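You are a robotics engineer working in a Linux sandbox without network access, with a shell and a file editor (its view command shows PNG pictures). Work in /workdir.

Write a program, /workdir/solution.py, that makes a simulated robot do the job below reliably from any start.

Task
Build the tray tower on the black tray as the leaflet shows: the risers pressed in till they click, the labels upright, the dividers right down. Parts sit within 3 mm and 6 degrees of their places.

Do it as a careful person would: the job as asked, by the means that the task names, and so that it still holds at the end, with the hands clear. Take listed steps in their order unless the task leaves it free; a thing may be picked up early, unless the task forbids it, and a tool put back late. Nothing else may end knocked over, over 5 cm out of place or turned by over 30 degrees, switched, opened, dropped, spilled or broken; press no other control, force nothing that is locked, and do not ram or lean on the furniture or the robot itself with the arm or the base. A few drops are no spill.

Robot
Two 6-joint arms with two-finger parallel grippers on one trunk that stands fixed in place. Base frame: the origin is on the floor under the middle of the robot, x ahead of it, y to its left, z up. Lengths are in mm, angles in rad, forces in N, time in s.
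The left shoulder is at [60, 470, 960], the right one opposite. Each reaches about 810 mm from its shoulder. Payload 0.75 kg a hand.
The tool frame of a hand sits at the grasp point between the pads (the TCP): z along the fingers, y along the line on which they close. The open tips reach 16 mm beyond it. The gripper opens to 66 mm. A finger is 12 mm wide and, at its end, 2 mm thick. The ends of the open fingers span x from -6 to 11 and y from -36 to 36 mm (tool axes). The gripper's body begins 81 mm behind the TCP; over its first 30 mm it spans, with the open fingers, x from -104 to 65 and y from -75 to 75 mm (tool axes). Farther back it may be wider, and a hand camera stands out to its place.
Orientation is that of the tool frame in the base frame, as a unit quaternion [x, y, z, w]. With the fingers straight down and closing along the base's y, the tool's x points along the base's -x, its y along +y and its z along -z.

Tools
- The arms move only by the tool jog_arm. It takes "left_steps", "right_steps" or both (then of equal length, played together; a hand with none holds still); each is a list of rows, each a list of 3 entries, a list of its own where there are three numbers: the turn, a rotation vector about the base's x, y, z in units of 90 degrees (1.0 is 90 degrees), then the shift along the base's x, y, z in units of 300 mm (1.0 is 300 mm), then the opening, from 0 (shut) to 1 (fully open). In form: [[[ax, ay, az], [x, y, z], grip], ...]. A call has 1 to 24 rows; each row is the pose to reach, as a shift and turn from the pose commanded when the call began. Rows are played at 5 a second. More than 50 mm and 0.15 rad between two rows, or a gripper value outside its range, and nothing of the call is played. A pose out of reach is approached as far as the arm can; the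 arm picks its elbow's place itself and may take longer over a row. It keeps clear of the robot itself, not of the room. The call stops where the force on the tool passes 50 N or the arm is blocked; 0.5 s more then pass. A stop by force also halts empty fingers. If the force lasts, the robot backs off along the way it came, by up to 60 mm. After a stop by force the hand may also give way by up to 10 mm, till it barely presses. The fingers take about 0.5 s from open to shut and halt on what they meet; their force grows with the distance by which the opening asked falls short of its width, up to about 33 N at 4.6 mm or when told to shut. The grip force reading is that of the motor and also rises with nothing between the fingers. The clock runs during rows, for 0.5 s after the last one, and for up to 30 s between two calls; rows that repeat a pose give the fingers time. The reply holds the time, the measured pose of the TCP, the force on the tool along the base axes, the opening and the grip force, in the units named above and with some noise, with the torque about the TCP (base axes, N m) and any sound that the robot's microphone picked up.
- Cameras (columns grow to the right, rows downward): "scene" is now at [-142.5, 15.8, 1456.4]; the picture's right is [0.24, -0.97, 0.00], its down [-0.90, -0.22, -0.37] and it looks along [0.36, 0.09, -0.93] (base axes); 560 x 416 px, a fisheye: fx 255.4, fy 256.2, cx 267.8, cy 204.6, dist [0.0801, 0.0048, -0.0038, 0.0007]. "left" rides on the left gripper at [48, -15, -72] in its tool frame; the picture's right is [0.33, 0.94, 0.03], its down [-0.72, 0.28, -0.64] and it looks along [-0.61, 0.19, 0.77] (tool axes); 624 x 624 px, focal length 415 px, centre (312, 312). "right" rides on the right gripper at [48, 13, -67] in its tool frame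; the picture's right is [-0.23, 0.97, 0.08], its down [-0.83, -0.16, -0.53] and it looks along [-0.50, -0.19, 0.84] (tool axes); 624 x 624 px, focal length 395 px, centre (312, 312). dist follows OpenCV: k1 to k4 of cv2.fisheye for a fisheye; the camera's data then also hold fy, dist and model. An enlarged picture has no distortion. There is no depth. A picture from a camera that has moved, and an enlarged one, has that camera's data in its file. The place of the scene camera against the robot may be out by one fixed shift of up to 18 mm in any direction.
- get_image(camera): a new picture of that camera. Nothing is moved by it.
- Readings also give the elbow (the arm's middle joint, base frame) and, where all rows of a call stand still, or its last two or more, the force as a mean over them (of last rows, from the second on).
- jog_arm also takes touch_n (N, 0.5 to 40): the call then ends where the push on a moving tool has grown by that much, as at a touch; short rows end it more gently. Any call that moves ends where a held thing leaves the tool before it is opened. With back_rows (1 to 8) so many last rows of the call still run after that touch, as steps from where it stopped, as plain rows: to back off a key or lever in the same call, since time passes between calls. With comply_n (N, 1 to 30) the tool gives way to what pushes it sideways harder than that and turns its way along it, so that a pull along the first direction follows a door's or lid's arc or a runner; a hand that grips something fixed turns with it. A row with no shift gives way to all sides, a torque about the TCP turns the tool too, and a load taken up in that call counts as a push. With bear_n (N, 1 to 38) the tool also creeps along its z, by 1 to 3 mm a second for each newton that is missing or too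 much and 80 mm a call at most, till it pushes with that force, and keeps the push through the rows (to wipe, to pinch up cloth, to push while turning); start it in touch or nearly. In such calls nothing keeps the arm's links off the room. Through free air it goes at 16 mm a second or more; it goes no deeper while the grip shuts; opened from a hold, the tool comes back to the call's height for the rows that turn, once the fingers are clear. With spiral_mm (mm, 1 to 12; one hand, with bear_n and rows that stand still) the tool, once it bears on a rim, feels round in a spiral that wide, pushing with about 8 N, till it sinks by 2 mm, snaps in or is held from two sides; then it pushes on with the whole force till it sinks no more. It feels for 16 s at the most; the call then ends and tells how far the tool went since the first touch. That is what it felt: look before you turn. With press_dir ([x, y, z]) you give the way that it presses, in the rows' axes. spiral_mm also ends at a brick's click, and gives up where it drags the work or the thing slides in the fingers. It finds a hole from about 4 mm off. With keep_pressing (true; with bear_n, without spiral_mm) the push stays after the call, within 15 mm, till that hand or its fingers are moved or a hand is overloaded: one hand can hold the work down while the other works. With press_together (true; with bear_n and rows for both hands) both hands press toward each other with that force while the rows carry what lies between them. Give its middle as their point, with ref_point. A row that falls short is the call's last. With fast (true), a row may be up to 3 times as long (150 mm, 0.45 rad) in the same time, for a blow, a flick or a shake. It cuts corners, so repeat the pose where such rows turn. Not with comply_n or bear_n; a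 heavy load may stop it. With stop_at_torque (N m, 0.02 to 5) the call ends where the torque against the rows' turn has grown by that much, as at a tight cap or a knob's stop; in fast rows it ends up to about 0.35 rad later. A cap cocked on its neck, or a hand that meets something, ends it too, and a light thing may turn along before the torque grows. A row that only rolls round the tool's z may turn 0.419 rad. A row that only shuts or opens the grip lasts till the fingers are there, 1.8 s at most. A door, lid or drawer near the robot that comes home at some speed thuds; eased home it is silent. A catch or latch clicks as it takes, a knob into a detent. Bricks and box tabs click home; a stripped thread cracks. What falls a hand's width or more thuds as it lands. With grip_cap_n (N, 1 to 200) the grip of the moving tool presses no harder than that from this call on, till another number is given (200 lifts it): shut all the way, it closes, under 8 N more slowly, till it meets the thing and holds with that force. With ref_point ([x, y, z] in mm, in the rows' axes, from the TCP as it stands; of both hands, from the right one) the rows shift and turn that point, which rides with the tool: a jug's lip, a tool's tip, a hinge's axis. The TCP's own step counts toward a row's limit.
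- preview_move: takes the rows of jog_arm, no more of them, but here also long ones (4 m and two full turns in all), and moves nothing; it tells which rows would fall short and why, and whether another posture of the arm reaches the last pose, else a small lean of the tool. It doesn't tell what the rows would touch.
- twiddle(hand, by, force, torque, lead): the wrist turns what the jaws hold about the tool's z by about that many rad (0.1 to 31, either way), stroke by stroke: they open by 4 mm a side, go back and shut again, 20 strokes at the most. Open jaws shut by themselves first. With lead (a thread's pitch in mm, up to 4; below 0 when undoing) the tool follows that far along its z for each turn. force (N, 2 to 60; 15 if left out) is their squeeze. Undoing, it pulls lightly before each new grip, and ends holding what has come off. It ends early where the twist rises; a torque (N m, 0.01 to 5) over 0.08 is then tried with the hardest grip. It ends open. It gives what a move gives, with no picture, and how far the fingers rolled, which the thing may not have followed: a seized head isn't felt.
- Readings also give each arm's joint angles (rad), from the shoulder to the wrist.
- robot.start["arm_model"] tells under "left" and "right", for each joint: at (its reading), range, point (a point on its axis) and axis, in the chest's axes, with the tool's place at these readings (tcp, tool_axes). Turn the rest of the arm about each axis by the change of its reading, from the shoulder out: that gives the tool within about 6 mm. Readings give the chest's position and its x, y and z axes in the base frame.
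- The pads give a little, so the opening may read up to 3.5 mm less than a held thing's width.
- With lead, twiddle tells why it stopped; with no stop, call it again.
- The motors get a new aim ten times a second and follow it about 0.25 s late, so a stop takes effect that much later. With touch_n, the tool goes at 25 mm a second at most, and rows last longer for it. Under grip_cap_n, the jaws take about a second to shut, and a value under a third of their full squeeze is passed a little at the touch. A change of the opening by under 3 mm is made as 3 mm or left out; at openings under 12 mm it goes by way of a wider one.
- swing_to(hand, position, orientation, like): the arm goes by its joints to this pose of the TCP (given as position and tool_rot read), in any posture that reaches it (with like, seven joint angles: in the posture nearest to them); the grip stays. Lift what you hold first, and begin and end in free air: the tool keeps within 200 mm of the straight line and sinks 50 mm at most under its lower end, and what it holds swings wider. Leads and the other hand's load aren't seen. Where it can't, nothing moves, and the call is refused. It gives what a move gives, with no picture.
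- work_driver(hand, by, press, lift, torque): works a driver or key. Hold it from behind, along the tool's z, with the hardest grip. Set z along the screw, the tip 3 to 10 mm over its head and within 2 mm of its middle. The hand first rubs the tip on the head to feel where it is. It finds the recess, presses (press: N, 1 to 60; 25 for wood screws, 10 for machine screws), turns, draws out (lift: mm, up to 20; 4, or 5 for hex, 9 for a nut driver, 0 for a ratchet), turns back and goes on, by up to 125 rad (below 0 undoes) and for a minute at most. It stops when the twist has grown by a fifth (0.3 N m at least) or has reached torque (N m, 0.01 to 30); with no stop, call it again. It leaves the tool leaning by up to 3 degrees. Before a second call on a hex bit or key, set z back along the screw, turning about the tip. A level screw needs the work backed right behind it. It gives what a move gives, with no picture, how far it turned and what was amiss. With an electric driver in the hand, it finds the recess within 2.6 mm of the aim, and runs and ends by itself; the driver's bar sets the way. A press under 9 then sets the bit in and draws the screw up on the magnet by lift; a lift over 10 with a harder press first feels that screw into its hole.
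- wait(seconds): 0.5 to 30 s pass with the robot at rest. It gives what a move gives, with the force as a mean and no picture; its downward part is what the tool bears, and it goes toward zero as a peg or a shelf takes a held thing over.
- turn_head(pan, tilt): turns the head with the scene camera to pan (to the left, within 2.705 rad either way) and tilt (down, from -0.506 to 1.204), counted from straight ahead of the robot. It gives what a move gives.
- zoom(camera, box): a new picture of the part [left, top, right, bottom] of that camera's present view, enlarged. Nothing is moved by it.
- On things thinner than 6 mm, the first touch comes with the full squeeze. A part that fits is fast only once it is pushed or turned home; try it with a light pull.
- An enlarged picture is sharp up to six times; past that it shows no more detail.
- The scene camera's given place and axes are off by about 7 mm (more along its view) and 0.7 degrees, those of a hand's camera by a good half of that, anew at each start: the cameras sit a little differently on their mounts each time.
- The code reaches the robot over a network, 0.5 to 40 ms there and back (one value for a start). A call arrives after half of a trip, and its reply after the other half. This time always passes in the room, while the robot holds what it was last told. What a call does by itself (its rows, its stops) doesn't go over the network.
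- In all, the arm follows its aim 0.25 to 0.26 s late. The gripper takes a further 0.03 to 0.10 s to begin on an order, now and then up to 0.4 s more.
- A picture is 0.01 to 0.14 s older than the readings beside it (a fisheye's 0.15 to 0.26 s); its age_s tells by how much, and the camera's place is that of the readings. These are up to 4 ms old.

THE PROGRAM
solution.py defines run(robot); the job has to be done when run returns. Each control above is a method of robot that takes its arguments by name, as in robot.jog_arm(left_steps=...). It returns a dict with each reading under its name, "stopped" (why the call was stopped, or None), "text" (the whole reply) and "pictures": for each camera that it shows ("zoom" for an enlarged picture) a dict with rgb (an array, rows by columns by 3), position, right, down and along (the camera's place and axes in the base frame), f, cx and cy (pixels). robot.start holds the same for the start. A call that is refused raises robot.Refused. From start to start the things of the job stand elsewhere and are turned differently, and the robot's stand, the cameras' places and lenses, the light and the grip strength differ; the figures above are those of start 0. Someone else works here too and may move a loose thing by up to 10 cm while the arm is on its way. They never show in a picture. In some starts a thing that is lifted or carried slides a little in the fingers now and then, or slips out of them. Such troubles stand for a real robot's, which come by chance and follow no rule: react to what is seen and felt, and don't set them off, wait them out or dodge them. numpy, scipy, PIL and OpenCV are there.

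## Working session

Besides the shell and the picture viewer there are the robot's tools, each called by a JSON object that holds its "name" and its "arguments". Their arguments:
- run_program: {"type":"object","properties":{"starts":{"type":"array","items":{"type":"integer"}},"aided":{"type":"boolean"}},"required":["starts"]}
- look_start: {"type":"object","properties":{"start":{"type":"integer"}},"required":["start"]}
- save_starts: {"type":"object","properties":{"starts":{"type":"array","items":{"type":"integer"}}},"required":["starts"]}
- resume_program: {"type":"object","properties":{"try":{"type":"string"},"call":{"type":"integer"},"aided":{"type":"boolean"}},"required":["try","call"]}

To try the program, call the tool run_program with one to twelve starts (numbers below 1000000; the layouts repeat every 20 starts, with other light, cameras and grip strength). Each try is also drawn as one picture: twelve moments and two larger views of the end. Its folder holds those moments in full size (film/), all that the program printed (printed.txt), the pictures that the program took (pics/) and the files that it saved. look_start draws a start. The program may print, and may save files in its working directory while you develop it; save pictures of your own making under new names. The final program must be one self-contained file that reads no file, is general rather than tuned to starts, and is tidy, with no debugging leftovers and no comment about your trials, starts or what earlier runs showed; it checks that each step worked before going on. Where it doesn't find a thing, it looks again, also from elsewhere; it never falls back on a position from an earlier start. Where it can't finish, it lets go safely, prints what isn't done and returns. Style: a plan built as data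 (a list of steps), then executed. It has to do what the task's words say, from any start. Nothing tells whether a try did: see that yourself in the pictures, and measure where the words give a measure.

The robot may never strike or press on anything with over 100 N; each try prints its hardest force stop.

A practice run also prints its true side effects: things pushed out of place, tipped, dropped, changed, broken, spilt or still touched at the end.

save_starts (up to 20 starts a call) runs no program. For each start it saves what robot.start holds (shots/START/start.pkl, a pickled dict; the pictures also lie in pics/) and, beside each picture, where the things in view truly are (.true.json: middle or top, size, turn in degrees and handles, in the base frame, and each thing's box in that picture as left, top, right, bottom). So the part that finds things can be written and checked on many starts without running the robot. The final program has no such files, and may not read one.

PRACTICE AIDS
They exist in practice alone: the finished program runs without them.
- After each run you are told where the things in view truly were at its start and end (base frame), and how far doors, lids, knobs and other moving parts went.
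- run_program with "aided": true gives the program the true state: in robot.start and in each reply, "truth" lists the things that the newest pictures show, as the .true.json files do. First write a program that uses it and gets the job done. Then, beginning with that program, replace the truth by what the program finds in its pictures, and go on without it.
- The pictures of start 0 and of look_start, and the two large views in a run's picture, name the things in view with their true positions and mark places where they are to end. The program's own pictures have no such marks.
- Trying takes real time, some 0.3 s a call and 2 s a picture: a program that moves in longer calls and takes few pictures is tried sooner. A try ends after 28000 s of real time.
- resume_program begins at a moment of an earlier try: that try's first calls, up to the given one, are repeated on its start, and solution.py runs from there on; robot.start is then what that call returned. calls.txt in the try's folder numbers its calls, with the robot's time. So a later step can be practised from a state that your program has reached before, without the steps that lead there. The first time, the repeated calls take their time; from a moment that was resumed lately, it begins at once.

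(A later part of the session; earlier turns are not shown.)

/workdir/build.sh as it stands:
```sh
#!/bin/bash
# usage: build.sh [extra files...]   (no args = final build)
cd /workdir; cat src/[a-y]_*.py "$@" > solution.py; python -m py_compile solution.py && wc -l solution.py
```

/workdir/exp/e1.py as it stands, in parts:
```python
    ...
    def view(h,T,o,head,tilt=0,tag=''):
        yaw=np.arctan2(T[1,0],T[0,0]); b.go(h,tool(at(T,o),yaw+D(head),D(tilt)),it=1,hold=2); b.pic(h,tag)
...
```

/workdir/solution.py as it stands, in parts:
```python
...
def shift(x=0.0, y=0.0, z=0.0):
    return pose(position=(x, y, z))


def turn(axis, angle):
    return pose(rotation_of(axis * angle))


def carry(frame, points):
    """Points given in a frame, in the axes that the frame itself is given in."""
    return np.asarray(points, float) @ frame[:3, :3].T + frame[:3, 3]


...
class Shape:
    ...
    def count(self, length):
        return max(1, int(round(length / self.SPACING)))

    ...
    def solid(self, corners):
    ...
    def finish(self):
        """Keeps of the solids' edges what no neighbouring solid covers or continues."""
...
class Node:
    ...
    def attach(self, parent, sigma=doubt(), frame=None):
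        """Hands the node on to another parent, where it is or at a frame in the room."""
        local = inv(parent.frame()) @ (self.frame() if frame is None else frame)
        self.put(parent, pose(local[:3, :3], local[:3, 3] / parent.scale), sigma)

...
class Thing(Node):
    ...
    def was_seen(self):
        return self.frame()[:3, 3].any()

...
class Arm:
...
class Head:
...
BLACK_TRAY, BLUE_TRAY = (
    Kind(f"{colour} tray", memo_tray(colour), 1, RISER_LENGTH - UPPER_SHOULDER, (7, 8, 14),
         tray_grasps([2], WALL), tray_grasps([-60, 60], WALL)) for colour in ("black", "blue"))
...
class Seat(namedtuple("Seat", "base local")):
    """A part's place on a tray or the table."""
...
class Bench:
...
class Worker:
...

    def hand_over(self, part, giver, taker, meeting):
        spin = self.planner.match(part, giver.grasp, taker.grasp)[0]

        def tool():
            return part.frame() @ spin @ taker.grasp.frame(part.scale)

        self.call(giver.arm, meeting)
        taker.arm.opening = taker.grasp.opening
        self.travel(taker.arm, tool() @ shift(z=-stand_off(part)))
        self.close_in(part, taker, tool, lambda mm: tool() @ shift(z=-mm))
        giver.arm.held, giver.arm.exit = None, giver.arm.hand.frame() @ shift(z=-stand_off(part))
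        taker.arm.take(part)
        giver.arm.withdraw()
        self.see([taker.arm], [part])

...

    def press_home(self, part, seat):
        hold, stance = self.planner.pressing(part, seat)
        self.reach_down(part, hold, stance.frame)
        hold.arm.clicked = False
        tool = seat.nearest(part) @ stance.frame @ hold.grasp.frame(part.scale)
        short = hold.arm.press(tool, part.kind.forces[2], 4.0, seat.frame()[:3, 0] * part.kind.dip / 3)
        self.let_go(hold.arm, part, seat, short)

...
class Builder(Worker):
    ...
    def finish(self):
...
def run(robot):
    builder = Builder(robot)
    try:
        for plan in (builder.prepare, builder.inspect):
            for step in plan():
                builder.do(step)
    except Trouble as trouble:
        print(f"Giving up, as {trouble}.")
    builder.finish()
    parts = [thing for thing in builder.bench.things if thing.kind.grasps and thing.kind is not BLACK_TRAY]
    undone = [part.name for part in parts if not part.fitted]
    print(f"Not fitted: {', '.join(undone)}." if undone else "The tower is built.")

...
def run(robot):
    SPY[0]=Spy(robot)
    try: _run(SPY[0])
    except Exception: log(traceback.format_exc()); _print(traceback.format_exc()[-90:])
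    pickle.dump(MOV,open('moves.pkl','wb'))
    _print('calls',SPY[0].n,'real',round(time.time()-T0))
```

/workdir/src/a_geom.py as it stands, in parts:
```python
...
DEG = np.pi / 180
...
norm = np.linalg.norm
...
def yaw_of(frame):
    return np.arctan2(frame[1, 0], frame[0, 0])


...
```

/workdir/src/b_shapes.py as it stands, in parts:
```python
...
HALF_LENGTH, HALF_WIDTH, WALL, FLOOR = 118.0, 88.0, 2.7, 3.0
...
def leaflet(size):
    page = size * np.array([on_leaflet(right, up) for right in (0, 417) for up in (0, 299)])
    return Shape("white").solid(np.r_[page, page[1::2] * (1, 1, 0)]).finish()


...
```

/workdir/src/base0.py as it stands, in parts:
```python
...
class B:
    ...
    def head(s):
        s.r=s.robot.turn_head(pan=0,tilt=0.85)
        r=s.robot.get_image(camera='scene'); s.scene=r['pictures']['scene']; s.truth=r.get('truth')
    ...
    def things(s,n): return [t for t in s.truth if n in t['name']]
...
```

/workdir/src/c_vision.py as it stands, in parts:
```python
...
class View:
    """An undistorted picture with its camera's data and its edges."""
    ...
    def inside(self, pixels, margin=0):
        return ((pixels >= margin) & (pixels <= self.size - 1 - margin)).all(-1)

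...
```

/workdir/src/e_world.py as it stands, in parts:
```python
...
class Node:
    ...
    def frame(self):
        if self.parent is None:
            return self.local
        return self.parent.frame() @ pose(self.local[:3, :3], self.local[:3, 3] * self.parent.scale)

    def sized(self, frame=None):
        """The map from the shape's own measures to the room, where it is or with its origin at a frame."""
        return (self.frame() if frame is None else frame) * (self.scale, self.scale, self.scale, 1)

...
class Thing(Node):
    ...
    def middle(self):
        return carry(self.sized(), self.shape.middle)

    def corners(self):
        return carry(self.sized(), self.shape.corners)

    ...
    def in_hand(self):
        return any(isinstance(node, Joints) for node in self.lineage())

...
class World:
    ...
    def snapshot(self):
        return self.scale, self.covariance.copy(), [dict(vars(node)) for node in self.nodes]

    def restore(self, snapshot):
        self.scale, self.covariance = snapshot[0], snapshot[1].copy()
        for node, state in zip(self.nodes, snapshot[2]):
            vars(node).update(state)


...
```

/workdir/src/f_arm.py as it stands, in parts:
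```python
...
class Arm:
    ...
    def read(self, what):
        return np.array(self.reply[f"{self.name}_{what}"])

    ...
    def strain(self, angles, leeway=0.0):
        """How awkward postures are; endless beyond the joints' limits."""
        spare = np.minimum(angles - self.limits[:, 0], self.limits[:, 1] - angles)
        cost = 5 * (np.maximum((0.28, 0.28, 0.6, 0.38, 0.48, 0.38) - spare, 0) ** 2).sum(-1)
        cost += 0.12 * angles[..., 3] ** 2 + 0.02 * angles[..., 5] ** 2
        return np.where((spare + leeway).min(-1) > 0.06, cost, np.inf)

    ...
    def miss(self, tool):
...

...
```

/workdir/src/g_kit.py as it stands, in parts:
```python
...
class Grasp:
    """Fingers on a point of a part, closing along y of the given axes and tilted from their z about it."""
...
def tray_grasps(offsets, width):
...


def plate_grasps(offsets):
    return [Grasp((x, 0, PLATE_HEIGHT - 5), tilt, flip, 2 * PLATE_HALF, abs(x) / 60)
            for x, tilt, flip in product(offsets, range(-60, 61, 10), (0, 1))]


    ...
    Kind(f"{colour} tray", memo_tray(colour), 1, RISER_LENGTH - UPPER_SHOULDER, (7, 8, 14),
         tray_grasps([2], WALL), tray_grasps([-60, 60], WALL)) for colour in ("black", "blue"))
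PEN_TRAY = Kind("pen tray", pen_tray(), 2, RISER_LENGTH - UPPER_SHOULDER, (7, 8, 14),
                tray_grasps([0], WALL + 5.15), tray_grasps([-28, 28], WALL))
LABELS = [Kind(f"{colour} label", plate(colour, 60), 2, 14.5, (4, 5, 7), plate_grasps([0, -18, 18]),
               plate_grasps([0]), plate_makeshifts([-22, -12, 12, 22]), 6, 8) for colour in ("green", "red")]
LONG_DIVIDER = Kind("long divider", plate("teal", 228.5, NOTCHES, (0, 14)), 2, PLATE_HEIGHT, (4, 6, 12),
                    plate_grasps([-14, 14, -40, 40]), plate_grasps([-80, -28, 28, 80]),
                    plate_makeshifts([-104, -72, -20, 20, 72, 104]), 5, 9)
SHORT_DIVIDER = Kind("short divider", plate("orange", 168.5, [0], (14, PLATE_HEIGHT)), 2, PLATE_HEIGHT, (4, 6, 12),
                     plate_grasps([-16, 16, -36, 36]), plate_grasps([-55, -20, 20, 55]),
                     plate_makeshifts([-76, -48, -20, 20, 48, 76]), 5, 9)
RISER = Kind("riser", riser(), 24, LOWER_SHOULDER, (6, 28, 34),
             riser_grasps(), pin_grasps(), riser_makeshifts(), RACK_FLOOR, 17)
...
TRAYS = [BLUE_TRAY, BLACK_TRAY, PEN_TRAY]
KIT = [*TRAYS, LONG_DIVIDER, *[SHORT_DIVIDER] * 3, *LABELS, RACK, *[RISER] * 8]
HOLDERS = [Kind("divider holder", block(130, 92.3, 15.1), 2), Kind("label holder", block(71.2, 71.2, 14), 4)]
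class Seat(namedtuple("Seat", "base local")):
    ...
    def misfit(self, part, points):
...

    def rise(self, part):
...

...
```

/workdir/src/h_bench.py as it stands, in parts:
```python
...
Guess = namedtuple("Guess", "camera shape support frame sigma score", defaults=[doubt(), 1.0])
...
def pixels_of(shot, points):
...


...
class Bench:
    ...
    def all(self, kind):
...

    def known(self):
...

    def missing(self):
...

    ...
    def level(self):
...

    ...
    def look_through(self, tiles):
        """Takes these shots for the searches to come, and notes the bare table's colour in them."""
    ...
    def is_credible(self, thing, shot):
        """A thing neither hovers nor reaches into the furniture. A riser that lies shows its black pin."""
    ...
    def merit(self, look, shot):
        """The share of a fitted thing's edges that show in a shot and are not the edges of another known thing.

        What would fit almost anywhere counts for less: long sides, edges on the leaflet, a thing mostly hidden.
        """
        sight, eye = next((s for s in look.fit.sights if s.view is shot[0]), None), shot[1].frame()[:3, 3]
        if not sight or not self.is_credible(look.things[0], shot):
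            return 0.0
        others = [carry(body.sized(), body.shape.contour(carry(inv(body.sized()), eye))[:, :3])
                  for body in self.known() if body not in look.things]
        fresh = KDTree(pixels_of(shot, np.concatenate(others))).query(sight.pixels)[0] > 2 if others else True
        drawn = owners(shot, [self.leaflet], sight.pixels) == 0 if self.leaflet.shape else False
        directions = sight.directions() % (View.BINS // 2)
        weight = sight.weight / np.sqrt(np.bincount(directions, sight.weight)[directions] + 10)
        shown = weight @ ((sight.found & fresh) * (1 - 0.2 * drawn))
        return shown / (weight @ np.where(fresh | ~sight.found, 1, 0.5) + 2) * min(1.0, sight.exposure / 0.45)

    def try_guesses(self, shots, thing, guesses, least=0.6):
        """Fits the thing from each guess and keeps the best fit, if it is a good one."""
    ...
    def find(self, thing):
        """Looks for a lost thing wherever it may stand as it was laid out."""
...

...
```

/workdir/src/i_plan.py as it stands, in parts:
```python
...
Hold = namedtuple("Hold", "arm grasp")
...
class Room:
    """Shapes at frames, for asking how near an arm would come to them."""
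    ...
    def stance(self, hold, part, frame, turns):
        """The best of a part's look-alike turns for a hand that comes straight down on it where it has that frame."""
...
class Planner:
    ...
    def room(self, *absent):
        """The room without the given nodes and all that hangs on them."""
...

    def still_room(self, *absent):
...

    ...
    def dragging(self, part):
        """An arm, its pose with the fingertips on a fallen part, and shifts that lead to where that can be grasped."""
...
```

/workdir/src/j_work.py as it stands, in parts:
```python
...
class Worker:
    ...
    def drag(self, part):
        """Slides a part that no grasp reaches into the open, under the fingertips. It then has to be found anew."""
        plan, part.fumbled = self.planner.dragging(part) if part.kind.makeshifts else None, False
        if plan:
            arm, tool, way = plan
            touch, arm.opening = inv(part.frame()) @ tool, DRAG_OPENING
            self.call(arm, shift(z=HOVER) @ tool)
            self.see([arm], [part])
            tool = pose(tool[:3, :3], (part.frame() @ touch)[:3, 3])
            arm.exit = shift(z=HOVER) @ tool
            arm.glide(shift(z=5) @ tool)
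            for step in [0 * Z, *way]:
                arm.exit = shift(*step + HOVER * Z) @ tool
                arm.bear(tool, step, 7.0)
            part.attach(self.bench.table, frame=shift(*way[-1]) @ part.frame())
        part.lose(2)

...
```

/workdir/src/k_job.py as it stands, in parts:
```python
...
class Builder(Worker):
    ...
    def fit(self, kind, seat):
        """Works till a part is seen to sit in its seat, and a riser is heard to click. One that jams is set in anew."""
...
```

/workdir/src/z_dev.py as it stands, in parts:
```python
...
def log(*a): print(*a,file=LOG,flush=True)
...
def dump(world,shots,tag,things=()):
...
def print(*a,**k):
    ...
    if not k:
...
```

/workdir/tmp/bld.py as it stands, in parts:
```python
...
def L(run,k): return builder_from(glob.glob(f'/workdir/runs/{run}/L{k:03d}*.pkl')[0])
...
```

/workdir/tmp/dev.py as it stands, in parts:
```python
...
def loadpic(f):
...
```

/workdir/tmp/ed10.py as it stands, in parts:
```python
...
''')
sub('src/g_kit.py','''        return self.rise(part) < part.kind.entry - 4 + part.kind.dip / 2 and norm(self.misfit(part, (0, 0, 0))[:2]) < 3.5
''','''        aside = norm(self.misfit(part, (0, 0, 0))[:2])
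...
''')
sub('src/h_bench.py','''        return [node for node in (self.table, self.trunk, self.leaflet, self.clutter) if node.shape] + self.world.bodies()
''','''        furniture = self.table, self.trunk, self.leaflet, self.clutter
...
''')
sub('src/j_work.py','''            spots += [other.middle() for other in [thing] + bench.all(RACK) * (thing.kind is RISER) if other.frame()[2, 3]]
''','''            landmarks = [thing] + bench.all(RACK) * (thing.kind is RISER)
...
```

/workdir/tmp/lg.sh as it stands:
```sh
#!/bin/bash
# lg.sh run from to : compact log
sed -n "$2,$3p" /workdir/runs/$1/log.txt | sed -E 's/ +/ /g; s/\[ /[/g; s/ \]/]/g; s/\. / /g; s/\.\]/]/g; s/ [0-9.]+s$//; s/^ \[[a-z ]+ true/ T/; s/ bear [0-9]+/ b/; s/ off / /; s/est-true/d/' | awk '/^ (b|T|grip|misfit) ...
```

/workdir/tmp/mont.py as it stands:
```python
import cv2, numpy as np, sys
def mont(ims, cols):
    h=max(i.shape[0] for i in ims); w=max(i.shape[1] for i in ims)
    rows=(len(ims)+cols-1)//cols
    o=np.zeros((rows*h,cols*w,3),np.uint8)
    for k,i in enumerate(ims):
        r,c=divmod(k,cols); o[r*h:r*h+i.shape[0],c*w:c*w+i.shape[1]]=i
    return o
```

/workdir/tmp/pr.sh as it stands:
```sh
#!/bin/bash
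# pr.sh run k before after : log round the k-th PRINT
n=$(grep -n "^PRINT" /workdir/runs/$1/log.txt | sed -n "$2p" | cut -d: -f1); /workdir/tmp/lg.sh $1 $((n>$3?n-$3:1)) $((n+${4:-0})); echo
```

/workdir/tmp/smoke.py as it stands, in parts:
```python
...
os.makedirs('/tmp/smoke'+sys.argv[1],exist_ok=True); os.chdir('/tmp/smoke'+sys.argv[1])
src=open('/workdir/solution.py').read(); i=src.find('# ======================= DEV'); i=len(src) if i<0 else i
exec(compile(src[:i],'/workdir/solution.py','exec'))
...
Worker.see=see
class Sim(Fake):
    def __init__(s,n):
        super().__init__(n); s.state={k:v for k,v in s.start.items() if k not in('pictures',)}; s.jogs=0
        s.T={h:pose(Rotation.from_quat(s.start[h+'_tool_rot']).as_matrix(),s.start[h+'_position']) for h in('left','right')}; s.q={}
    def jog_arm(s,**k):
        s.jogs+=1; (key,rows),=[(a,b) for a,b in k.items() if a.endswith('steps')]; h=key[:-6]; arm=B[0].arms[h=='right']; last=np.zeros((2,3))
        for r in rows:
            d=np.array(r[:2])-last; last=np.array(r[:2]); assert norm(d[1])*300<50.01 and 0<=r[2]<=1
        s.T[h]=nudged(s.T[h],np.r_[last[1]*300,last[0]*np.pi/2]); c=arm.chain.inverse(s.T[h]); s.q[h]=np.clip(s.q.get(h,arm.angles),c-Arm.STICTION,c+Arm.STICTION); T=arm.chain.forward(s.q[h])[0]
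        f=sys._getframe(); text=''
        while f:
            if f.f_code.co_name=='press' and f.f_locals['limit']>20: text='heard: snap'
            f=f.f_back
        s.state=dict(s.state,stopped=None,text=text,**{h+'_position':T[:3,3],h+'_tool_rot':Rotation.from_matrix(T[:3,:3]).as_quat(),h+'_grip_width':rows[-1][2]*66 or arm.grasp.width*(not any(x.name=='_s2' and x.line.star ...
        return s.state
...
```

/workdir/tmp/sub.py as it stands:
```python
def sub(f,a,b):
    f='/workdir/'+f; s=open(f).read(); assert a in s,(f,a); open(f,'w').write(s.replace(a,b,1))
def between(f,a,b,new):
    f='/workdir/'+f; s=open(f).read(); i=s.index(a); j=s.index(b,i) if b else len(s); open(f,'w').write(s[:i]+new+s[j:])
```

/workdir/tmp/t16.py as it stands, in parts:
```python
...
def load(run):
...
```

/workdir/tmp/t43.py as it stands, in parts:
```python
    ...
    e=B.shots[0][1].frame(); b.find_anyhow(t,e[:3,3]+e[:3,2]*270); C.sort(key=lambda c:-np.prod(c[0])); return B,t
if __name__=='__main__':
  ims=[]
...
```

```bash
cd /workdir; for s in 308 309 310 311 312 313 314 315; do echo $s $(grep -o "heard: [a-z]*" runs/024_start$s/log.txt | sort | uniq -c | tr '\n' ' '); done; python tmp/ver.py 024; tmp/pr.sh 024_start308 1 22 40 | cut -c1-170
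```

```text
308 8 heard: snap
309 8 heard: snap
310 8 heard: snap
311 8 heard: snap
312 8 heard: snap
313 8 heard: snap
314 8 heard: snap
315 8 heard: snap
 b 0N [-1.1 -0.1 7.1] F2.3 ; b 0N [-0.3 -0.1 3.3] F3.8 ; b 0N [0.2 0.1 -0.1] F5.7 ;
 L047 264 |x|=0.8 ris:438/0.92 bla:2388/0.84
  misfit [0.2 0.1 11.1] rise 11.1 lean 0.1; b 0N [0.2 0.5 9.6] F4.4 ; b 1N [0.2 0.5 6.3] F5.8 ; b 1N [0.4 0.3 5.4] F7.3 ; b 2N [0.6 -0.4 4.4] F5.3 ; b 3N [0.9 -0.7 3.7] F
 ! 270 329.4 jog_arm None ['heard: snap'] b 5N [0.2 -0.1 0.6] F5.9 CLICK;
> 271 330.4 r415 let_go left riser grip 26.1 w 25.8 0.1;
 L048 275 |x|=1.0 ris:492/0.89 bla:2691/0.85
  misfit [0.2 0.4 0.2] rise 0.2 lean 0.4;
= 275 333.4 r419 do blue tray[0 0 86.4]
> 275 333.4 r419 pick blue tray l20f@[2 87 13]
 L049 278 |x|=0.9 blu:3120/0.03 FAILED
 
PRINT 278 Looking again, as the blue tray is not where it was thought to be.
> 278 338.3 r424 recover blue tray
 find blue tray True [496 147 763] lean 0
 find red label False [394 366 764] lean 0
 find red label False [394 366 764] lean 0
> 292 347.6 r446 hunt
> 292 347.6 r446 pick blue tray l20@[2 87 13]
 L050 296 |x|=0.2 blu:2446/0.93
 
 L051 299 |x|=0.4 blu:2418/0.95
  grip 0 w 2.3 33.2;
 L052 306 |x|=1.2 blu:2297/0.94
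 
> 306 367.1 r462 put left
 L053 309 |x|=1.5 blu:2355/0.93 bla:417/0.89
 
 L054 312 |x|=2.1 blu:2331/0.93 bla:722/0.82
  b 0N [-0.2 0.4 5.1] F0.3 ; b 0N [0.2 0.4 3.2] F-0.3 ; b 1N [0.5 0 -0.1] F-1.2 ;
 L055 320 |x|=1.1 blu:2327/0.93 bla:816/0.81
  misfit [0.4 0.2 4.3] rise 4.9 lean 0.3; b 0N [0.5 0.1 0.8] F-2.9 ; b 0N [0.8 -1 1] F0.5 ; b 2N [0.4 -0.5 0.6] F-1 ; b 5N [0.4 -0.3 0.4] F8.4 ; b 7N [0.4 -0.3 0.4] F10.3
> 327 384.6 r496 let_go left blue tray grip 15.7 w 15.2 0.0;
 L056 331 |x|=1.1 blu:2559/0.95 bla:1139/0.84
  misfit [-0.4 0 -0.1] rise -0.1 lean 0.0;
= 331 388.0 r501 do red label[-120.5 0 3]
PRINT 331 Looking again, as no red label is to be seen.
> 331 388.0 r501 recover red label
 find red label False [394 366 764] lean 0
 find red label False [394 366 764] lean 0
```

View /tmp/ver.png

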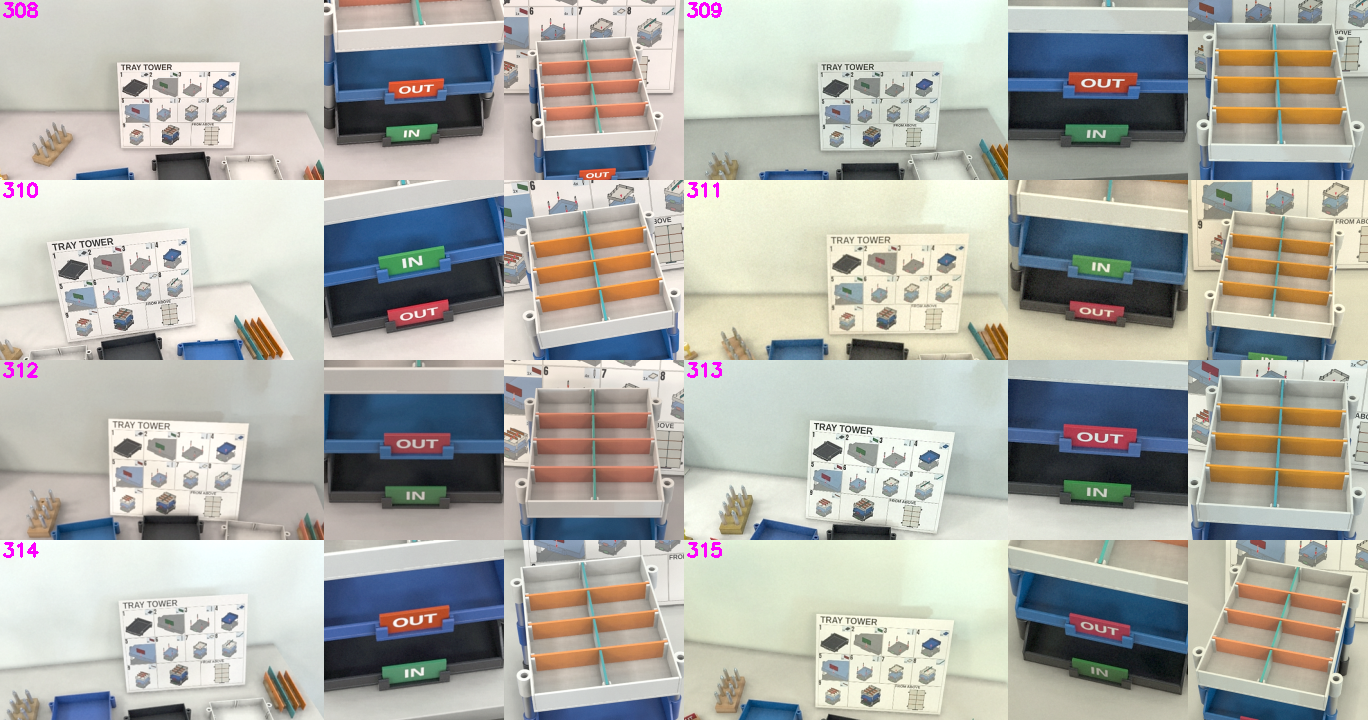

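```bash
cd /workdir; tmp/pr.sh 024_start308 2 1 14 | cut -c1-170; head -30 runs/024_start308/log.txt | cut -c1-120 | grep -i "label"; sed -n 279,293p runs/024_start308/calls.txt | tr '\n' ';'; ls runs/024_start308/pics | grep png | awk -F_ '$1>292 && $1<316' | tr '\n' ' '; cat tmp/m.py; cat tmp/bld.py
```

```text
= 331 388.0 r501 do red label[-120.5 0 3]
PRINT 331 Looking again, as no red label is to be seen.
> 331 388.0 r501 recover red label
 find red label False [394 366 764] lean 0
 find red label False [394 366 764] lean 0
> 342 396.8 r517 hunt grip 66.0 w 65.7 0.1;
 fallen L057 red label True [394 366 762]
> 348 411.5 r532 pick red label l-20@[0 0 23]
 L058 351 |x|=0.7 red:477/0.88
 
 L059 354 |x|=0.7 red:441/0.84
  grip 0 w 1.5 33.1;
 L060 362 |x|=1.2 red:562/0.96
 
    find green label True [365. 356. 765.] lean 0 2.0s
    find red label True [402. 361. 765.] lean 0 0.5s
    find label holder True [384. 358. 753.] lean 0 0.3s
279 339.7 s jog_arm;280 345.1 s jog_arm;281 347.6 s jog_arm;282 347.6 s zoom;283 347.6 s zoom;284 347.7 s zoom;285 347.7 s zoom;286 347.9 s zoom;287 348.1 s zoom;288 348.3 s zoom;289 348.4 s zoom;290 349.9 s zoom;291 350.8 s zoom;292 351.3 s zoom;293 357.3 s jog_arm;297_left.png 298_zoom.png 309_left.png 310_zoom.png 312_left.png 313_zoom.png #!/usr/bin/env python3
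# usage: m.py out cols scale files...
import sys,cv2
sys.path.insert(0,'/workdir/tmp')
from mont import *
out,cols,sc=sys.argv[1],int(sys.argv[2]),float(sys.argv[3])
ims=[]
for f in sys.argv[4:]:
    im=cv2.imread(f)
    if im is None: print('missing',f); continue
    im=cv2.resize(im,None,fx=sc,fy=sc,interpolation=cv2.INTER_CUBIC if sc>1 else cv2.INTER_AREA)
    p=f.split('/')
    cv2.putText(im,(p[-3] if len(p)>2 else '')+' '+p[-1][:-4],(4,14),0,0.45,(0,255,255),1)
    ims.append(im)
cv2.imwrite(out,mont(ims,cols))
from fake import *
def gs(h):
    R=h.grasp.rotation; return f"{h.arm.name[0]}{np.arctan2(R[0,2],-R[2,2])/DEG:.0f}{'f' if R[1,1]<0 else ''}@{h.grasp.point.round()}"
def builder_from(f):
    """a Builder in the state of an L-dump"""
    D=pickle.load(open(f,'rb')); B=Builder(Fake(1)); B.bench.head.face(0,.85); w=B.world; N=w.nodes; old=not any('holder' in s['name'] for s in D['nodes']); N=[n for n in N if not(old and 'holder' in n.name)]; w.scale=D['scale']; ix=np.r_[tuple([0]+[n.span for n in N])][:len(D['cov'])]; w.covariance*=0; w.covariance[np.ix_(ix,ix)]=D['cov']
    for n,s in zip(N,D['nodes']):
        s=dict(s); sid=s.pop('sid'); s.pop('cls'); s.pop('span'); sol=s.pop('solids',None); vars(n).update(s)
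        for k in('parent','last_support'):
            if s.get(k) is not None: setattr(n,k,N[s[k]])
        if isinstance(n,Thing): n.shape=shape_for(sid,n.name)
        if n is B.bench.leaflet and sid: n.shape=leaflet(sid[2][1]/-417)
        if n is B.bench.clutter and sol:
            n.shape=Shape('')
            for c in sol: n.shape.solid(c)
            n.shape.finish()
    for a in B.arms:
        for t in B.bench.things:
            if t.parent is a.hand: a.held=t; a.grasp=t.kind.grasps[0]; a.opening=0
    shots=[]
    for s in D['shots']:
        T=s['stated']; shots.append((View(dict(rgb=cv2.imdecode(s['png'],1),f=s['f'],cx=s['centre'][0]+.5,cy=s['centre'][1]+.5,right=T[:3,0],down=T[:3,1],along=T[:3,2],position=T[:3,3])),N[s['cam']]))
    B.truth=D['truth']; B.shots=shots; B.seen=[N[i] for i in D['things']]
    return B
def L(run,k): return builder_from(glob.glob(f'/workdir/runs/{run}/L{k:03d}*.pkl')[0])
def feas(B,p,frame,room):
    out={}
    for arm in B.arms:
        for h in p.kind.grasps:
            if np.isfinite(room.stance(Hold(arm,h),p,frame,p.kind.turns).cost):
                R=h.rotation; out.setdefault(f"{arm.name[0]}{'f' if R[1,1]<0 else ''}@{h.point[2] if p.kind is RISER else h.point[0]+h.point[1]:.0f}",[]).append(round(np.arctan2(R[0,2],-R[2,2])/DEG))
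    return ' '.join(f'{k}:{min(v)}-{max(v)}({len(v)})' for k,v in out.items())
```

```bash
cd /workdir; ls runs/024_start308/pics | grep png | sort -n | awk -F_ '$1>270 && $1<380' | tr '\n' ' '; cat tmp/fake.py | head -40
```

```text
271_left.png 272_zoom.png 274_left.png 275_zoom.png 283_left.png 284_zoom.png 286_left.png 287_zoom.png 289_left.png 290_zoom.png 297_left.png 298_zoom.png 309_left.png 310_zoom.png 312_left.png 313_zoom.png 318_zoom.png 319_zoom.png 320_zoom.png 321_zoom.png 322_zoom.png 323_zoom.png 324_zoom.png 325_zoom.png 326_zoom.png 327_zoom.png 328_zoom.png 331_left.png 332_zoom.png 334_left.png 335_zoom.png 342_left.png 343_zoom.png 345_left.png 346_zoom.png 348_left.png 349_zoom.png 356_left.png 357_zoom.png 368_left.png 369_zoom.png 372_zoom.png 373_zoom.png 374_zoom.png 375_zoom.png 376_zoom.png 377_zoom.png 378_zoom.png 379_zoom.png from dev import *
class Fake:
    class Refused(Exception): pass
    def __init__(s,n):
        s.start=pickle.load(open(f'/workdir/shots/{n}/start.pkl','rb')); d=f'/workdir/data/ov{n}'
        s.scene=loadpic(d+'/pics/004_scene.png'); s.Z=sorted([loadpic(f) for f in glob.glob(d+'/pics/*_zoom.png')],key=lambda z:z['f']); s.truth=json.load(open(d+'/truth.json')); s.n=0
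    def turn_head(s,**k): return dict(text="",stopped=None)
    def get_image(s,camera): return dict(pictures=dict(scene=s.scene))
    def zoom(s,camera,box):
        s.n+=1; L=s.scene; K=np.array([[L['f'],0,L['cx']],[0,L['fy'],L['cy']],[0,0,1.]]); D=np.array(L['dist']); l,t,r,b=box
        P=cv2.fisheye.undistortPoints(np.float64([[[l,t],[r,t],[l,b],[r,b],[(l+r)/2,t],[(l+r)/2,b],[l,(t+b)/2],[r,(t+b)/2]]]),K,D)[0]
        f=560/np.ptp(P,axis=0).max(); c=280-f*(P.min(0)+P.max(0))/2
        K2=K.copy(); K2[:2,2]-=.5
        im=cv2.fisheye.undistortImage(L['rgb'],K2,D,Knew=np.array([[f,0,c[0]-.5],[0,f,c[1]-.5],[0,0,1]]),new_size=(560,560))
        for z in s.Z:
            k=f/z['f']; M=np.array([[k,0,c[0]-.5-k*(z['cx']-.5)],[0,k,c[1]-.5-k*(z['cy']-.5)]]); src=cv2.GaussianBlur(z['rgb'],(0,0),.35/k) if k<.7 else z['rgb']
            m=cv2.warpAffine(np.ones(src.shape[:2],np.float32),M,(560,560))>.99; im[m]=cv2.warpAffine(src,M,(560,560),flags=cv2.INTER_CUBIC,borderMode=cv2.BORDER_REPLICATE)[m]
        return dict(pictures=dict(zoom=dict(L,rgb=im,f=f,cx=c[0],cy=c[1])))
```

```bash
cd /workdir/tmp; export OMP_NUM_THREADS=1 OPENBLAS_NUM_THREADS=1; cat > t45.py <<'EOF'
from bld import *
B=L('024_start308',56); b=B.bench; d='/workdir/runs/024_start308/pics/'
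cam=b.head.camera
sh=[(View(loadpic(d+f'{k}_zoom.png')),cam) for k in range(372,380)]
b.look_through(sh[:3]); lab,=b.all(LABELS[1]); F=lab.frame().copy()
ims=[]
for s in sh[3:]:
    if s[0].inside(pixels_of(s,lab.corners())).all():
        snap=B.world.snapshot()
        _m=b.merit
        def m(look,shot):
            v=_m(look,shot); sg=look.fit.sights[0]; print('merit',round(v,2),'support',round(look.fit.support,2),'exposure',sg.exposure,'f',shot[0].focal,len(sg.rows),b.is_credible(look.things[0],shot))
            im=np.uint8(255*(sg.view.rgb[:,:,::-1]/255.)**.7); c=sg.pixels.mean(0).astype(int); k=5; r=60
            im=cv2.resize(im,None,fx=k,fy=k,interpolation=cv2.INTER_CUBIC)
            for p,f in zip(sg.pixels,sg.found): cv2.circle(im,tuple(np.int32((p+.5)*k)),2,(0,255,0) if f else (255,0,0),-1)
            im=np.pad(im,((r*k,r*k),(r*k,r*k),(0,0))); ims.append(im[c[1]*k:(c[1]+2*r)*k,c[0]*k:(c[0]+2*r)*k]); return v
        b.merit=m
        print(b.try_guesses([s],lab,[Guess(cam,lab.shape,b.table,F)],0.5)); b.merit=_m; B.world.restore(snap)
cv2.imwrite('/tmp/v.png',np.hstack(ims))
EOF
python t45.py
```

```text
merit 0.37 support 0.88 exposure 0.7156862745098039 f 1429.4 73 True
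False
```

View /tmp/v.png

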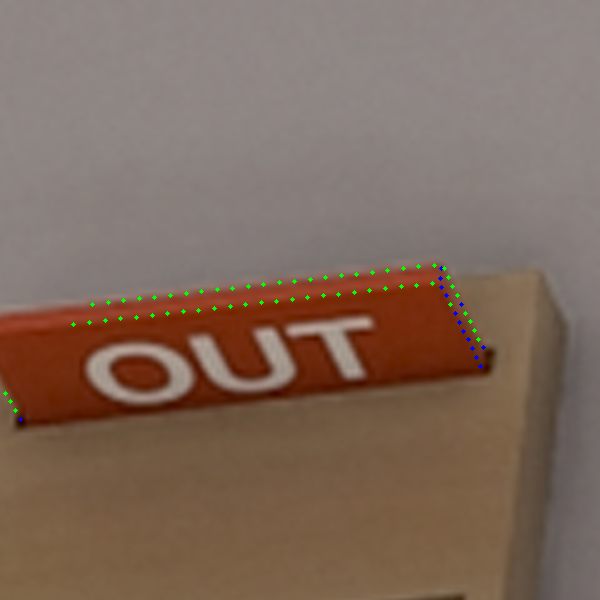

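```bash
cd /workdir/tmp; export OMP_NUM_THREADS=1 OPENBLAS_NUM_THREADS=1; cat > ed11.py <<'EOF'
from sub import *
sub('src/h_bench.py','''        sight, eye = next((s for s in look.fit.sights if s.view is shot[0]), None), shot[1].frame()[:3, 3]
        if not sight or not self.is_credible(look.things[0], shot):
''','''        thing, eye = look.things[0], shot[1].frame()[:3, 3]
        sight = next((sight for sight in look.fit.sights if sight.view is shot[0]), None)
        if not sight or not self.is_credible(thing, shot):
''')
sub('src/h_bench.py','''for body in self.known() if body not in look.things]''','''for body in self.known() if body is not thing and (thing.lifted or body.kind not in HOLDERS)]''')
EOF
python ed11.py; cd ..; ./build.sh; cd tmp; python t45.py
cat > mk_lay.py <<'EOF'
from bld import *
out={}
for d in sorted(glob.glob('/workdir/runs/02[234]_start*')):
    n=int(d.split('start')[1])%20; log=open(d+'/log.txt').read(); i=log.find(' pick '); k=int(log[log.find(' L0',i)+2:][:3])
    B=L(os.path.basename(d),k); b=B.bench
    if any(t.kind in KIT for t in b.missing()): continue
    out[n]=dict(scale=B.world.scale,level=b.level(),things=[t.frame() if t.parent else None for t in b.things],leaf=b.leaflet.local,size=b.leaflet.shape.low[1]/-417,clutter=[c for c,_ in b.clutter.shape.solids] if b.clutter.shape else [])
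    far=lambda ks:max(min(norm((t.middle()-a.chain.shoulder)[:2]) for a in B.arms) for t in b.known() if t.kind in ks)
    print(n,round(yaw_of(b.leaflet.local)/DEG),b.tower.middle()[:2].round(),round(yaw_of(b.tower.frame())/DEG),'far',*[round(far(k)) for k in(TRAYS,[RISER],[SHORT_DIVIDER,LONG_DIVIDER])],'minx',round(min(t.corners()[:,0].min() for t in b.known())),'y',round(min(t.middle()[1] for t in b.known())),round(max(t.middle()[1] for t in b.known())))
pickle.dump(out,open('/workdir/data/layouts.pkl','wb')); print(sorted(out))
EOF
python mk_lay.py | sort -n -u -k1,1
```

```text
2352 solution.py
merit 0.73 support 0.88 exposure 0.7156862745098039 f 1429.4 73 True
True
0 3 [628.  70.] 1 far 695 616 593 minx 406 y -367 545
1 -14 [406. -49.] -13 far 545 615 343 minx 223 y -508 429
2 -11 [440. -59.] -35 far 559 653 370 minx 255 y -500 391
3 -16 [425. -39.] -12 far 565 563 279 minx 208 y -478 426
4 -12 [ 485. -160.] -12 far 605 667 361 minx 279 y -608 313
5 14 [458.  80.] 4 far 557 464 582 minx 260 y -365 516
6 -9 [371. -67.] -3 far 509 653 328 minx 233 y -537 390
7 -10 [ 530. -171.] -12 far 606 688 490 minx 335 y -615 311
8 0 [493. -56.] 6 far 599 660 421 minx 296 y -518 432
9 0 [431. -57.] 0 far 555 512 505 minx 303 y -526 423
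10 10 [455.  81.] 13 far 555 477 546 minx 290 y -354 543
11 0 [454. -57.] -7 far 571 541 521 minx 289 y -500 416
12 -5 [492.  -1.] 0 far 638 639 466 minx 333 y -495 470
13 -10 [442. -43.] -4 far 573 661 295 minx 230 y -510 397
14 5 [444.  17.] 9 far 594 538 605 minx 316 y -422 476
15 -5 [376.  -5.] -14 far 562 617 350 minx 231 y -448 474
16 9 [488. -17.] 9 far 623 522 637 minx 282 y -418 529
17 -6 [417.  32.] -3 far 565 638 371 minx 275 y -414 466
```

```bash
cd /workdir/tmp; export OMP_NUM_THREADS=1 OPENBLAS_NUM_THREADS=1; cat > syn.py <<'EOF'
"""planner test on synthetic layouts (no vision): syn.py from to [-v]"""
import sys,os,pickle,traceback,time; sys.path.insert(0,'/workdir/tmp')
from fake import Fake
exec(compile(open('/workdir/solution.py').read().split('# ======================= DEV')[0],'/workdir/solution.py','exec'))
sm=open('/workdir/tmp/smoke.py').read(); exec(sm[sm.index('class Sim'):sm.index('_pp=')])
LAY=pickle.load(open('/workdir/data/layouts.pkl','rb')); V='-v' in sys.argv
observe=lambda *a,**k: []
Arm.find_fingers=lambda s: True; Arm.shoot=lambda s: None; Head.shoot=lambda s,p: None; Head.face=lambda *a: None
Bench.read_leaflet=Bench.find_clutter=lambda s: None; Worker.hunt=lambda *a: None; Bench.find_at=lambda *a: False
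B=[]; _i=Builder.__init__
def init(s,r): B[:]=[s]; _i(s,r)
Builder.__init__=init
def make(seed):
    rnd=np.random.default_rng(seed)
    while True:
        n=rnd.choice(sorted(LAY)); l=LAY[n]; F=list(l['things']); t=F[1][:3,3]
        T=shift(rnd.uniform(365,640),rnd.uniform(-180,110),rnd.uniform(-8,8))@turn(Z,rnd.uniform(-17,17)*DEG-yaw_of(l['leaf']))@shift(-t[0],-t[1])
        F=[None if f is None else T@f for f in F]; P=np.array([f[:2,3] for f in F if f is not None])
        d=np.minimum(norm(P-(60,470),axis=1),norm(P-(60,-470),axis=1))
        if d.max()<705 and d.min()>225 and P[:3,0].min()>335 and P[:,0].min()>275 and abs(P[:,1]).max()<630: return n,l,T,F
def survey(b):
    if b.labels:
        for t in b.missing():
            if t.was_seen(): t.attach(b.table)
        return
    n,l,T,F=CUR; b.world.scale=l['scale']; b.table.local=shift(z=l['level']+T[2,3]); b.labels=LABELS
    b.leaflet.shape,b.leaflet.local=leaflet(l['size']),T@l['leaf']
    if l['clutter']:
        b.clutter.shape=Shape('')
        for c in l['clutter']: b.clutter.shape.solid(carry(T,c))
        b.clutter.shape.finish()
    for t,f in zip(b.things,F):
        if f is not None: t.shape=t.kind.stored; t.attach(b.table,frame=f)
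Bench.survey=survey
EV=[]
def gs(h):
    R=h.grasp.rotation; return f"{h.arm.name[0]}{np.arctan2(R[0,2],-R[2,2])/DEG:.0f}{'f' if R[1,1]<0 else ''}@{h.grasp.point.round()}"
def tr(name):
    f=getattr(Worker,name)
    def g(s,*a):
        EV.append(name)
        if V: _p(' ',name,*[gs(x) if isinstance(x,Hold) else (x.name,x.middle().round()) if isinstance(x,Thing) else '' for x in a])
        return f(s,*a)
    setattr(Worker,name,g)
for k in('pick','hand_over','put','press_home','drag'): tr(k)
_home=Seat.is_home
Seat.is_home=lambda s,p,n: _home(s,p,n) and (n>0 or p.kind is BLACK_TRAY or '-p' not in sys.argv)
_p=print; MSG=[]
def print(m):
    MSG.append(m.replace('Looking again, as ',''))
    if V: _p(m)
if __name__=='__main__':
  for seed in range(int(sys.argv[1]),int(sys.argv[2])):
    CUR=make(seed); EV.clear(); MSG.clear(); t=time.time()
    try: run(Sim(1))
    except Exception: MSG.append(traceback.format_exc()[-300:])
    _p(seed,'lay',CUR[0],CUR[3][1][:2,3].round(),round(yaw_of(CUR[3][1])/DEG),'moved',round(norm((B[0].bench.tower.frame()-CUR[3][1])[:2,3])),'ho',EV.count('hand_over'),f'{time.time()-t:.0f}s',{m:MSG.count(m) for m in MSG if m!='The tower is built.'} or 'OK',flush=True)
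EOF
(timeout 570 python syn.py 0 40 -p > /tmp/s0.txt 2>&1 & timeout 570 python syn.py 40 80 -p > /tmp/s1.txt 2>&1; wait); cat /tmp/s0.txt /tmp/s1.txt
```

```text
0 lay 15 [ 439. -168.] 2 moved 0 ho 6 62s OK
1 lay 9 [481.  60.] 2 moved 0 ho 2 24s OK
2 lay 15 [447.  56.] -6 moved 0 ho 0 17s OK
3 lay 14 [430.  52.] -9 moved 0 ho 1 26s OK
4 lay 13 [506. 103.] 10 moved 0 ho 4 51s OK
5 lay 2 [ 544. -112.] -8 moved 0 ho 4 60s OK
6 lay 9 [539.  16.] 7 moved 0 ho 5 32s OK
7 lay 2 [448. -99.] -26 moved 0 ho 2 40s OK
8 lay 5 [473. -53.] -24 moved 0 ho 1 29s OK
9 lay 17 [569. -99.] 20 moved 25 ho 10 68s OK
10 lay 13 [422.  60.] 7 moved 0 ho 0 18s OK
11 lay 17 [466. -32.] -4 moved 0 ho 1 26s OK
12 lay 15 [480. -48.] 5 moved 0 ho 1 31s OK
13 lay 2 [444.  56.] -26 moved 0 ho 1 28s OK
14 lay 2 [464.  24.] -19 moved 0 ho 3 42s OK
40 lay 10 [556.  93.] 9 moved 0 ho 0 28s {'no grasp takes the blue tray to its place.': 10, 'Giving up, as the blue tray could not be fitted.': 1, 'Not fitted: blue tray, pen tray, long divider, short divider, short divider, short divider, red label, riser, riser, riser, riser.': 1}
41 lay 17 [461. -32.] -2 moved 0 ho 1 26s OK
42 lay 1 [486.  69.] -13 moved 0 ho 2 43s OK
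43 lay 11 [427.  38.] -10 moved 0 ho 0 17s OK
44 lay 12 [436. -62.] -7 moved 0 ho 1 27s OK
45 lay 16 [510.  41.] 1 moved 0 ho 3 26s OK
46 lay 4 [ 455. -107.] -17 moved 0 ho 2 32s OK
47 lay 13 [ 453. -122.] 7 moved 0 ho 3 46s OK
48 lay 2 [529. -31.] -19 moved 0 ho 3 38s OK
49 lay 0 [528. -66.] 4 moved 0 ho 5 81s OK
50 lay 9 [530. -58.] 8 moved 15 ho 5 42s OK
51 lay 16 [425.  54.] -2 moved 0 ho 2 41s OK
52 lay 17 [523. -29.] 6 moved 0 ho 3 36s OK
53 lay 14 [445. -93.] 9 moved 0 ho 2 38s OK
54 lay 16 [496.  26.] -11 moved 0 ho 3 31s OK
```

```bash
cd /workdir/tmp; export OMP_NUM_THREADS=1 OPENBLAS_NUM_THREADS=1; (nohup python syn.py 100 200 > /tmp/s2.txt 2>&1 &) ; cat > t46.py <<'EOF'
import sys; src=open('/workdir/tmp/syn.py').read().split("if __name__")[0]; exec(src)
def feas(B,p,frame,room,G):
    out={}
    for arm in B.arms:
        for h in G:
            if np.isfinite(room.stance(Hold(arm,h),p,frame,p.kind.turns).cost):
                R=h.rotation; out.setdefault(f"{arm.name[0]}{'f' if R[1,1]<0 else ''}@{h.point[2] if p.kind is RISER else h.point[0]+h.point[1]:.0f}",[]).append(round(np.arctan2(R[0,2],-R[2,2])/DEG))
    return ' '.join(f'{k}:{min(v)}..{max(v)}({len(v)})' for k,v in out.items())
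_r=Planner.route
def r(s,p,place):
    o=_r(s,p,place)
    if not o[1] and sys._getframe(1).f_code.co_name=='advance':
        _p(p.name,p.middle().round(),round(yaw_of(p.frame())/DEG),'->',place[:3,3].round(),round(yaw_of(place)/DEG),p.in_hand())
        _p('pick',feas(B[0],p,p.frame(),s.still_room(),p.kind.grasps)); _p('put',feas(B[0],p,place,s.still_room(p),p.kind.grasps))
        R=Room([(s.bench.table.shape,s.bench.table.sized())]); _p('pick bare',feas(B[0],p,p.frame(),R,p.kind.grasps)); os._exit(0)
    return o
Planner.route=r
CUR=make(int(sys.argv[1])); run(Sim(1))
EOF
python -u t46.py 40
```

```text
blue tray [ 543. -148.  763.] -179 -> [556.  93. 830.] 9 False
pick r@89:-30..10(5) rf@89:-30..10(5)
put l@89:0..50(6) lf@89:0..50(6) rf@-85:40..50(2) r@-85:50..50(1)Traceback (most recent call last):
  File "/workdir/tmp/t46.py", line 18, in <module>
    CUR=make(int(sys.argv[1])); run(Sim(1))
                                ~~~^^^^^^^^
  File "/workdir/solution.py", line 2346, in run
    builder.do(step)
    ~~~~~~~~~~^^^^^^
  File "/workdir/solution.py", line 2316, in do
    self.done[self.fit(step.kind, seat)] = step
              ~~~~~~~~^^^^^^^^^^^^^^^^^
  File "/workdir/solution.py", line 2301, in fit
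    self.advance(part, seat)
    ~~~~~~~~~~~~^^^^^^^^^^^^
  File "/workdir/solution.py", line 2268, in advance
    legs = self.planner.route(part, seat.frame())[1]
           ~~~~~~~~~~~~~~~~~~^^^^^^^^^^^^^^^^^^^^
  File "/workdir/tmp/t46.py", line 15, in r
    R=Room([(s.bench.table.shape,s.bench.table.sized())]); _p('pick bare',feas(B[0],p,p.frame(),R,p.kind.grasps)); os._exit(0)
  File "/workdir/solution.py", line 1722, in __init__
    self.points = np.concatenate([carry(frame, shape.wires) for shape, frame in placed if shape.radius < 600])
                  ~~~~~~~~~~~~~~^^^^^^^^^^^^^^^^^^^^^^^^^^^^^^^^^^^^^^^^^^^^^^^^^^^^^^^^^^^^^^^^^^^^^^^^^^^^^^
ValueError: need at least one array to concatenate
```

```bash
cd /workdir/tmp; export OMP_NUM_THREADS=1 OPENBLAS_NUM_THREADS=1; cat > ed12.py <<'EOF'
from sub import *
sub('src/g_kit.py','''def plate_grasps(offsets):''','''def tray_makeshifts(width):
    """On the back wall."""
    return [Grasp((HALF_LENGTH - width / 2, 0, 13), tilt, flip, width, 4 + (tilt / 45) ** 2, turn(Z, np.pi / 2))
            for tilt, flip in product(range(-50, 51, 10), (0, 1))]


def plate_grasps(offsets):''')
sub('src/g_kit.py','''tray_grasps([-60, 60], WALL)) for''','''tray_grasps([-60, 60], WALL), tray_makeshifts(WALL)) for''')
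sub('src/g_kit.py','''tray_grasps([-28, 28], WALL))''','''tray_grasps([-28, 28], WALL), tray_makeshifts(WALL + 5.15))''')
sub('src/j_work.py','''self.planner.dragging(part) if part.kind.makeshifts else None, False''','''None if part.kind in TRAYS else self.planner.dragging(part), False''')
EOF
python ed12.py; cd ..; ./build.sh; cd tmp; sed -i "s/^        R=Room.*os._exit(0)/        os._exit(0)/" t46.py; python syn.py 40 41 -v | grep -A4 blue | head -12; (nohup python syn.py 200 300 > /tmp/s3.txt 2>&1 &); sleep 500; cat /tmp/s2.txt /tmp/s3.txt | grep -c OK;  cat /tmp/s2.txt /tmp/s3.txt | grep -v OK | cut -c1-200
```

```text
2358 solution.py
  pick ('blue tray', array([ 543., -148.,  763.])) r0@[117.   0.  13.] 
  hand_over ('blue tray', array([ 543., -148.,  808.])) r0@[117.  -0.  13.] l10f@[ 2. 87. 13.] 
  put   
  pick ('red label', array([434., 518., 764.])) l0f@[ 0.  0. 23.] 
  put   
  pick ('riser', array([532., 521., 789.])) l56@[ 0.  0. 57.] 
38
108 lay 0 [ 539. -146.] -10 moved 0 ho 0 10s {'the green label does not go into its seat.': 10, 'Giving up, as the green label could not be fitted.': 1, 'Not fitted: blue tray, pen tray, long divider,
```

```bash
cd /workdir/tmp; export OMP_NUM_THREADS=1 OPENBLAS_NUM_THREADS=1; pgrep -af syn.py; cat /tmp/s2.txt /tmp/s3.txt | grep -c OK;  cat /tmp/s2.txt /tmp/s3.txt | grep -v OK | cut -c1-160
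cat > t47.py <<'EOF'
import sys; src=open('/workdir/tmp/syn.py').read().split("if __name__")[0]; exec(src)
np.set_printoptions(precision=2,suppress=True)
_h=Seat.has_entered; N=[0]
def h(s,p):
    o=_h(s,p)
    if not o:
        a=[a for a in B[0].arms if a.held][0]; _p(p.name,s.misfit(p,(0,0,0)),round(s.rise(p),1),a.name,a.angles,a.strain(a.angles)); N[0]+=1
        if N[0]>3: os._exit(0)
    return o
Seat.has_entered=h
_b=Arm.bear
def b(s,T,tr,F):
    _b(s,T,tr,F)
    if N[0]==1: _p('  bear',round(F,1),s.miss(T),tr)
Arm.bear=b
CUR=make(int(sys.argv[1])); run(Sim(1))
EOF
python -u t47.py 108 -v
```

```text
68
108 lay 0 [ 539. -146.] -10 moved 0 ho 0 10s {'the green label does not go into its seat.': 10, 'Giving up, as the green label could not be fitted.': 1, 'Not fi
  pick ('green label', array([423., 297., 768.])) l-50f@[18.  0. 23.] 
  put   
green label [-8.72  3.44  0.54] 3.7 left [-0.84  1.19  0.68 -0.76  0.92  1.27] inf
  bear 0.0 [-0. -0.  0.] [0. 0. 0.]
  bear 0.0 [ 0.2  -0.22  1.19] [0. 0. 0.]
  bear 0.6 [ 0.74 -0.69  4.36] [-0.1   0.11  0.  ]
  bear 2.8 [0.4  0.11 0.13] [-0.47  0.46  0.  ]
  bear 2.9 [ 0.64 -0.16  1.96] [-0.67  0.4   0.  ]
  bear 4.0 [0.16 0.36 0.03] [-0.99  0.48  0.  ]
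  bear 4.0 [0.35 0.28 1.98] [-1.07  0.3   0.  ]
  bear 4.0 [0.34 0.29 1.04] [-1.24  0.16  0.  ]
  bear 4.0 [-2.96  2.51 -7.64] [-1.42  0.02  0.  ]
  bear 0.2 [ 6.54 -7.95 38.  ] [ 0.56 -1.33  0.  ]
  bear 2.4 [-1.91  1.82  6.61] [-2.71  2.65  0.  ]
  bear 4.0 [-0.1   0.22 12.39] [-1.76  1.73  0.  ]
green label [-0.25 -2.33 17.68] 20.3 left [-0.84  1.19  0.63 -0.75  0.93  1.26] inf
green label [-3.91  4.52  5.87] 9.0 left [-0.84  1.19  0.66 -0.76  0.93  1.27] inf
green label [-0.25 -2.33 17.68] 20.3 left [-0.84  1.19  0.63 -0.75  0.93  1.26] inf
```

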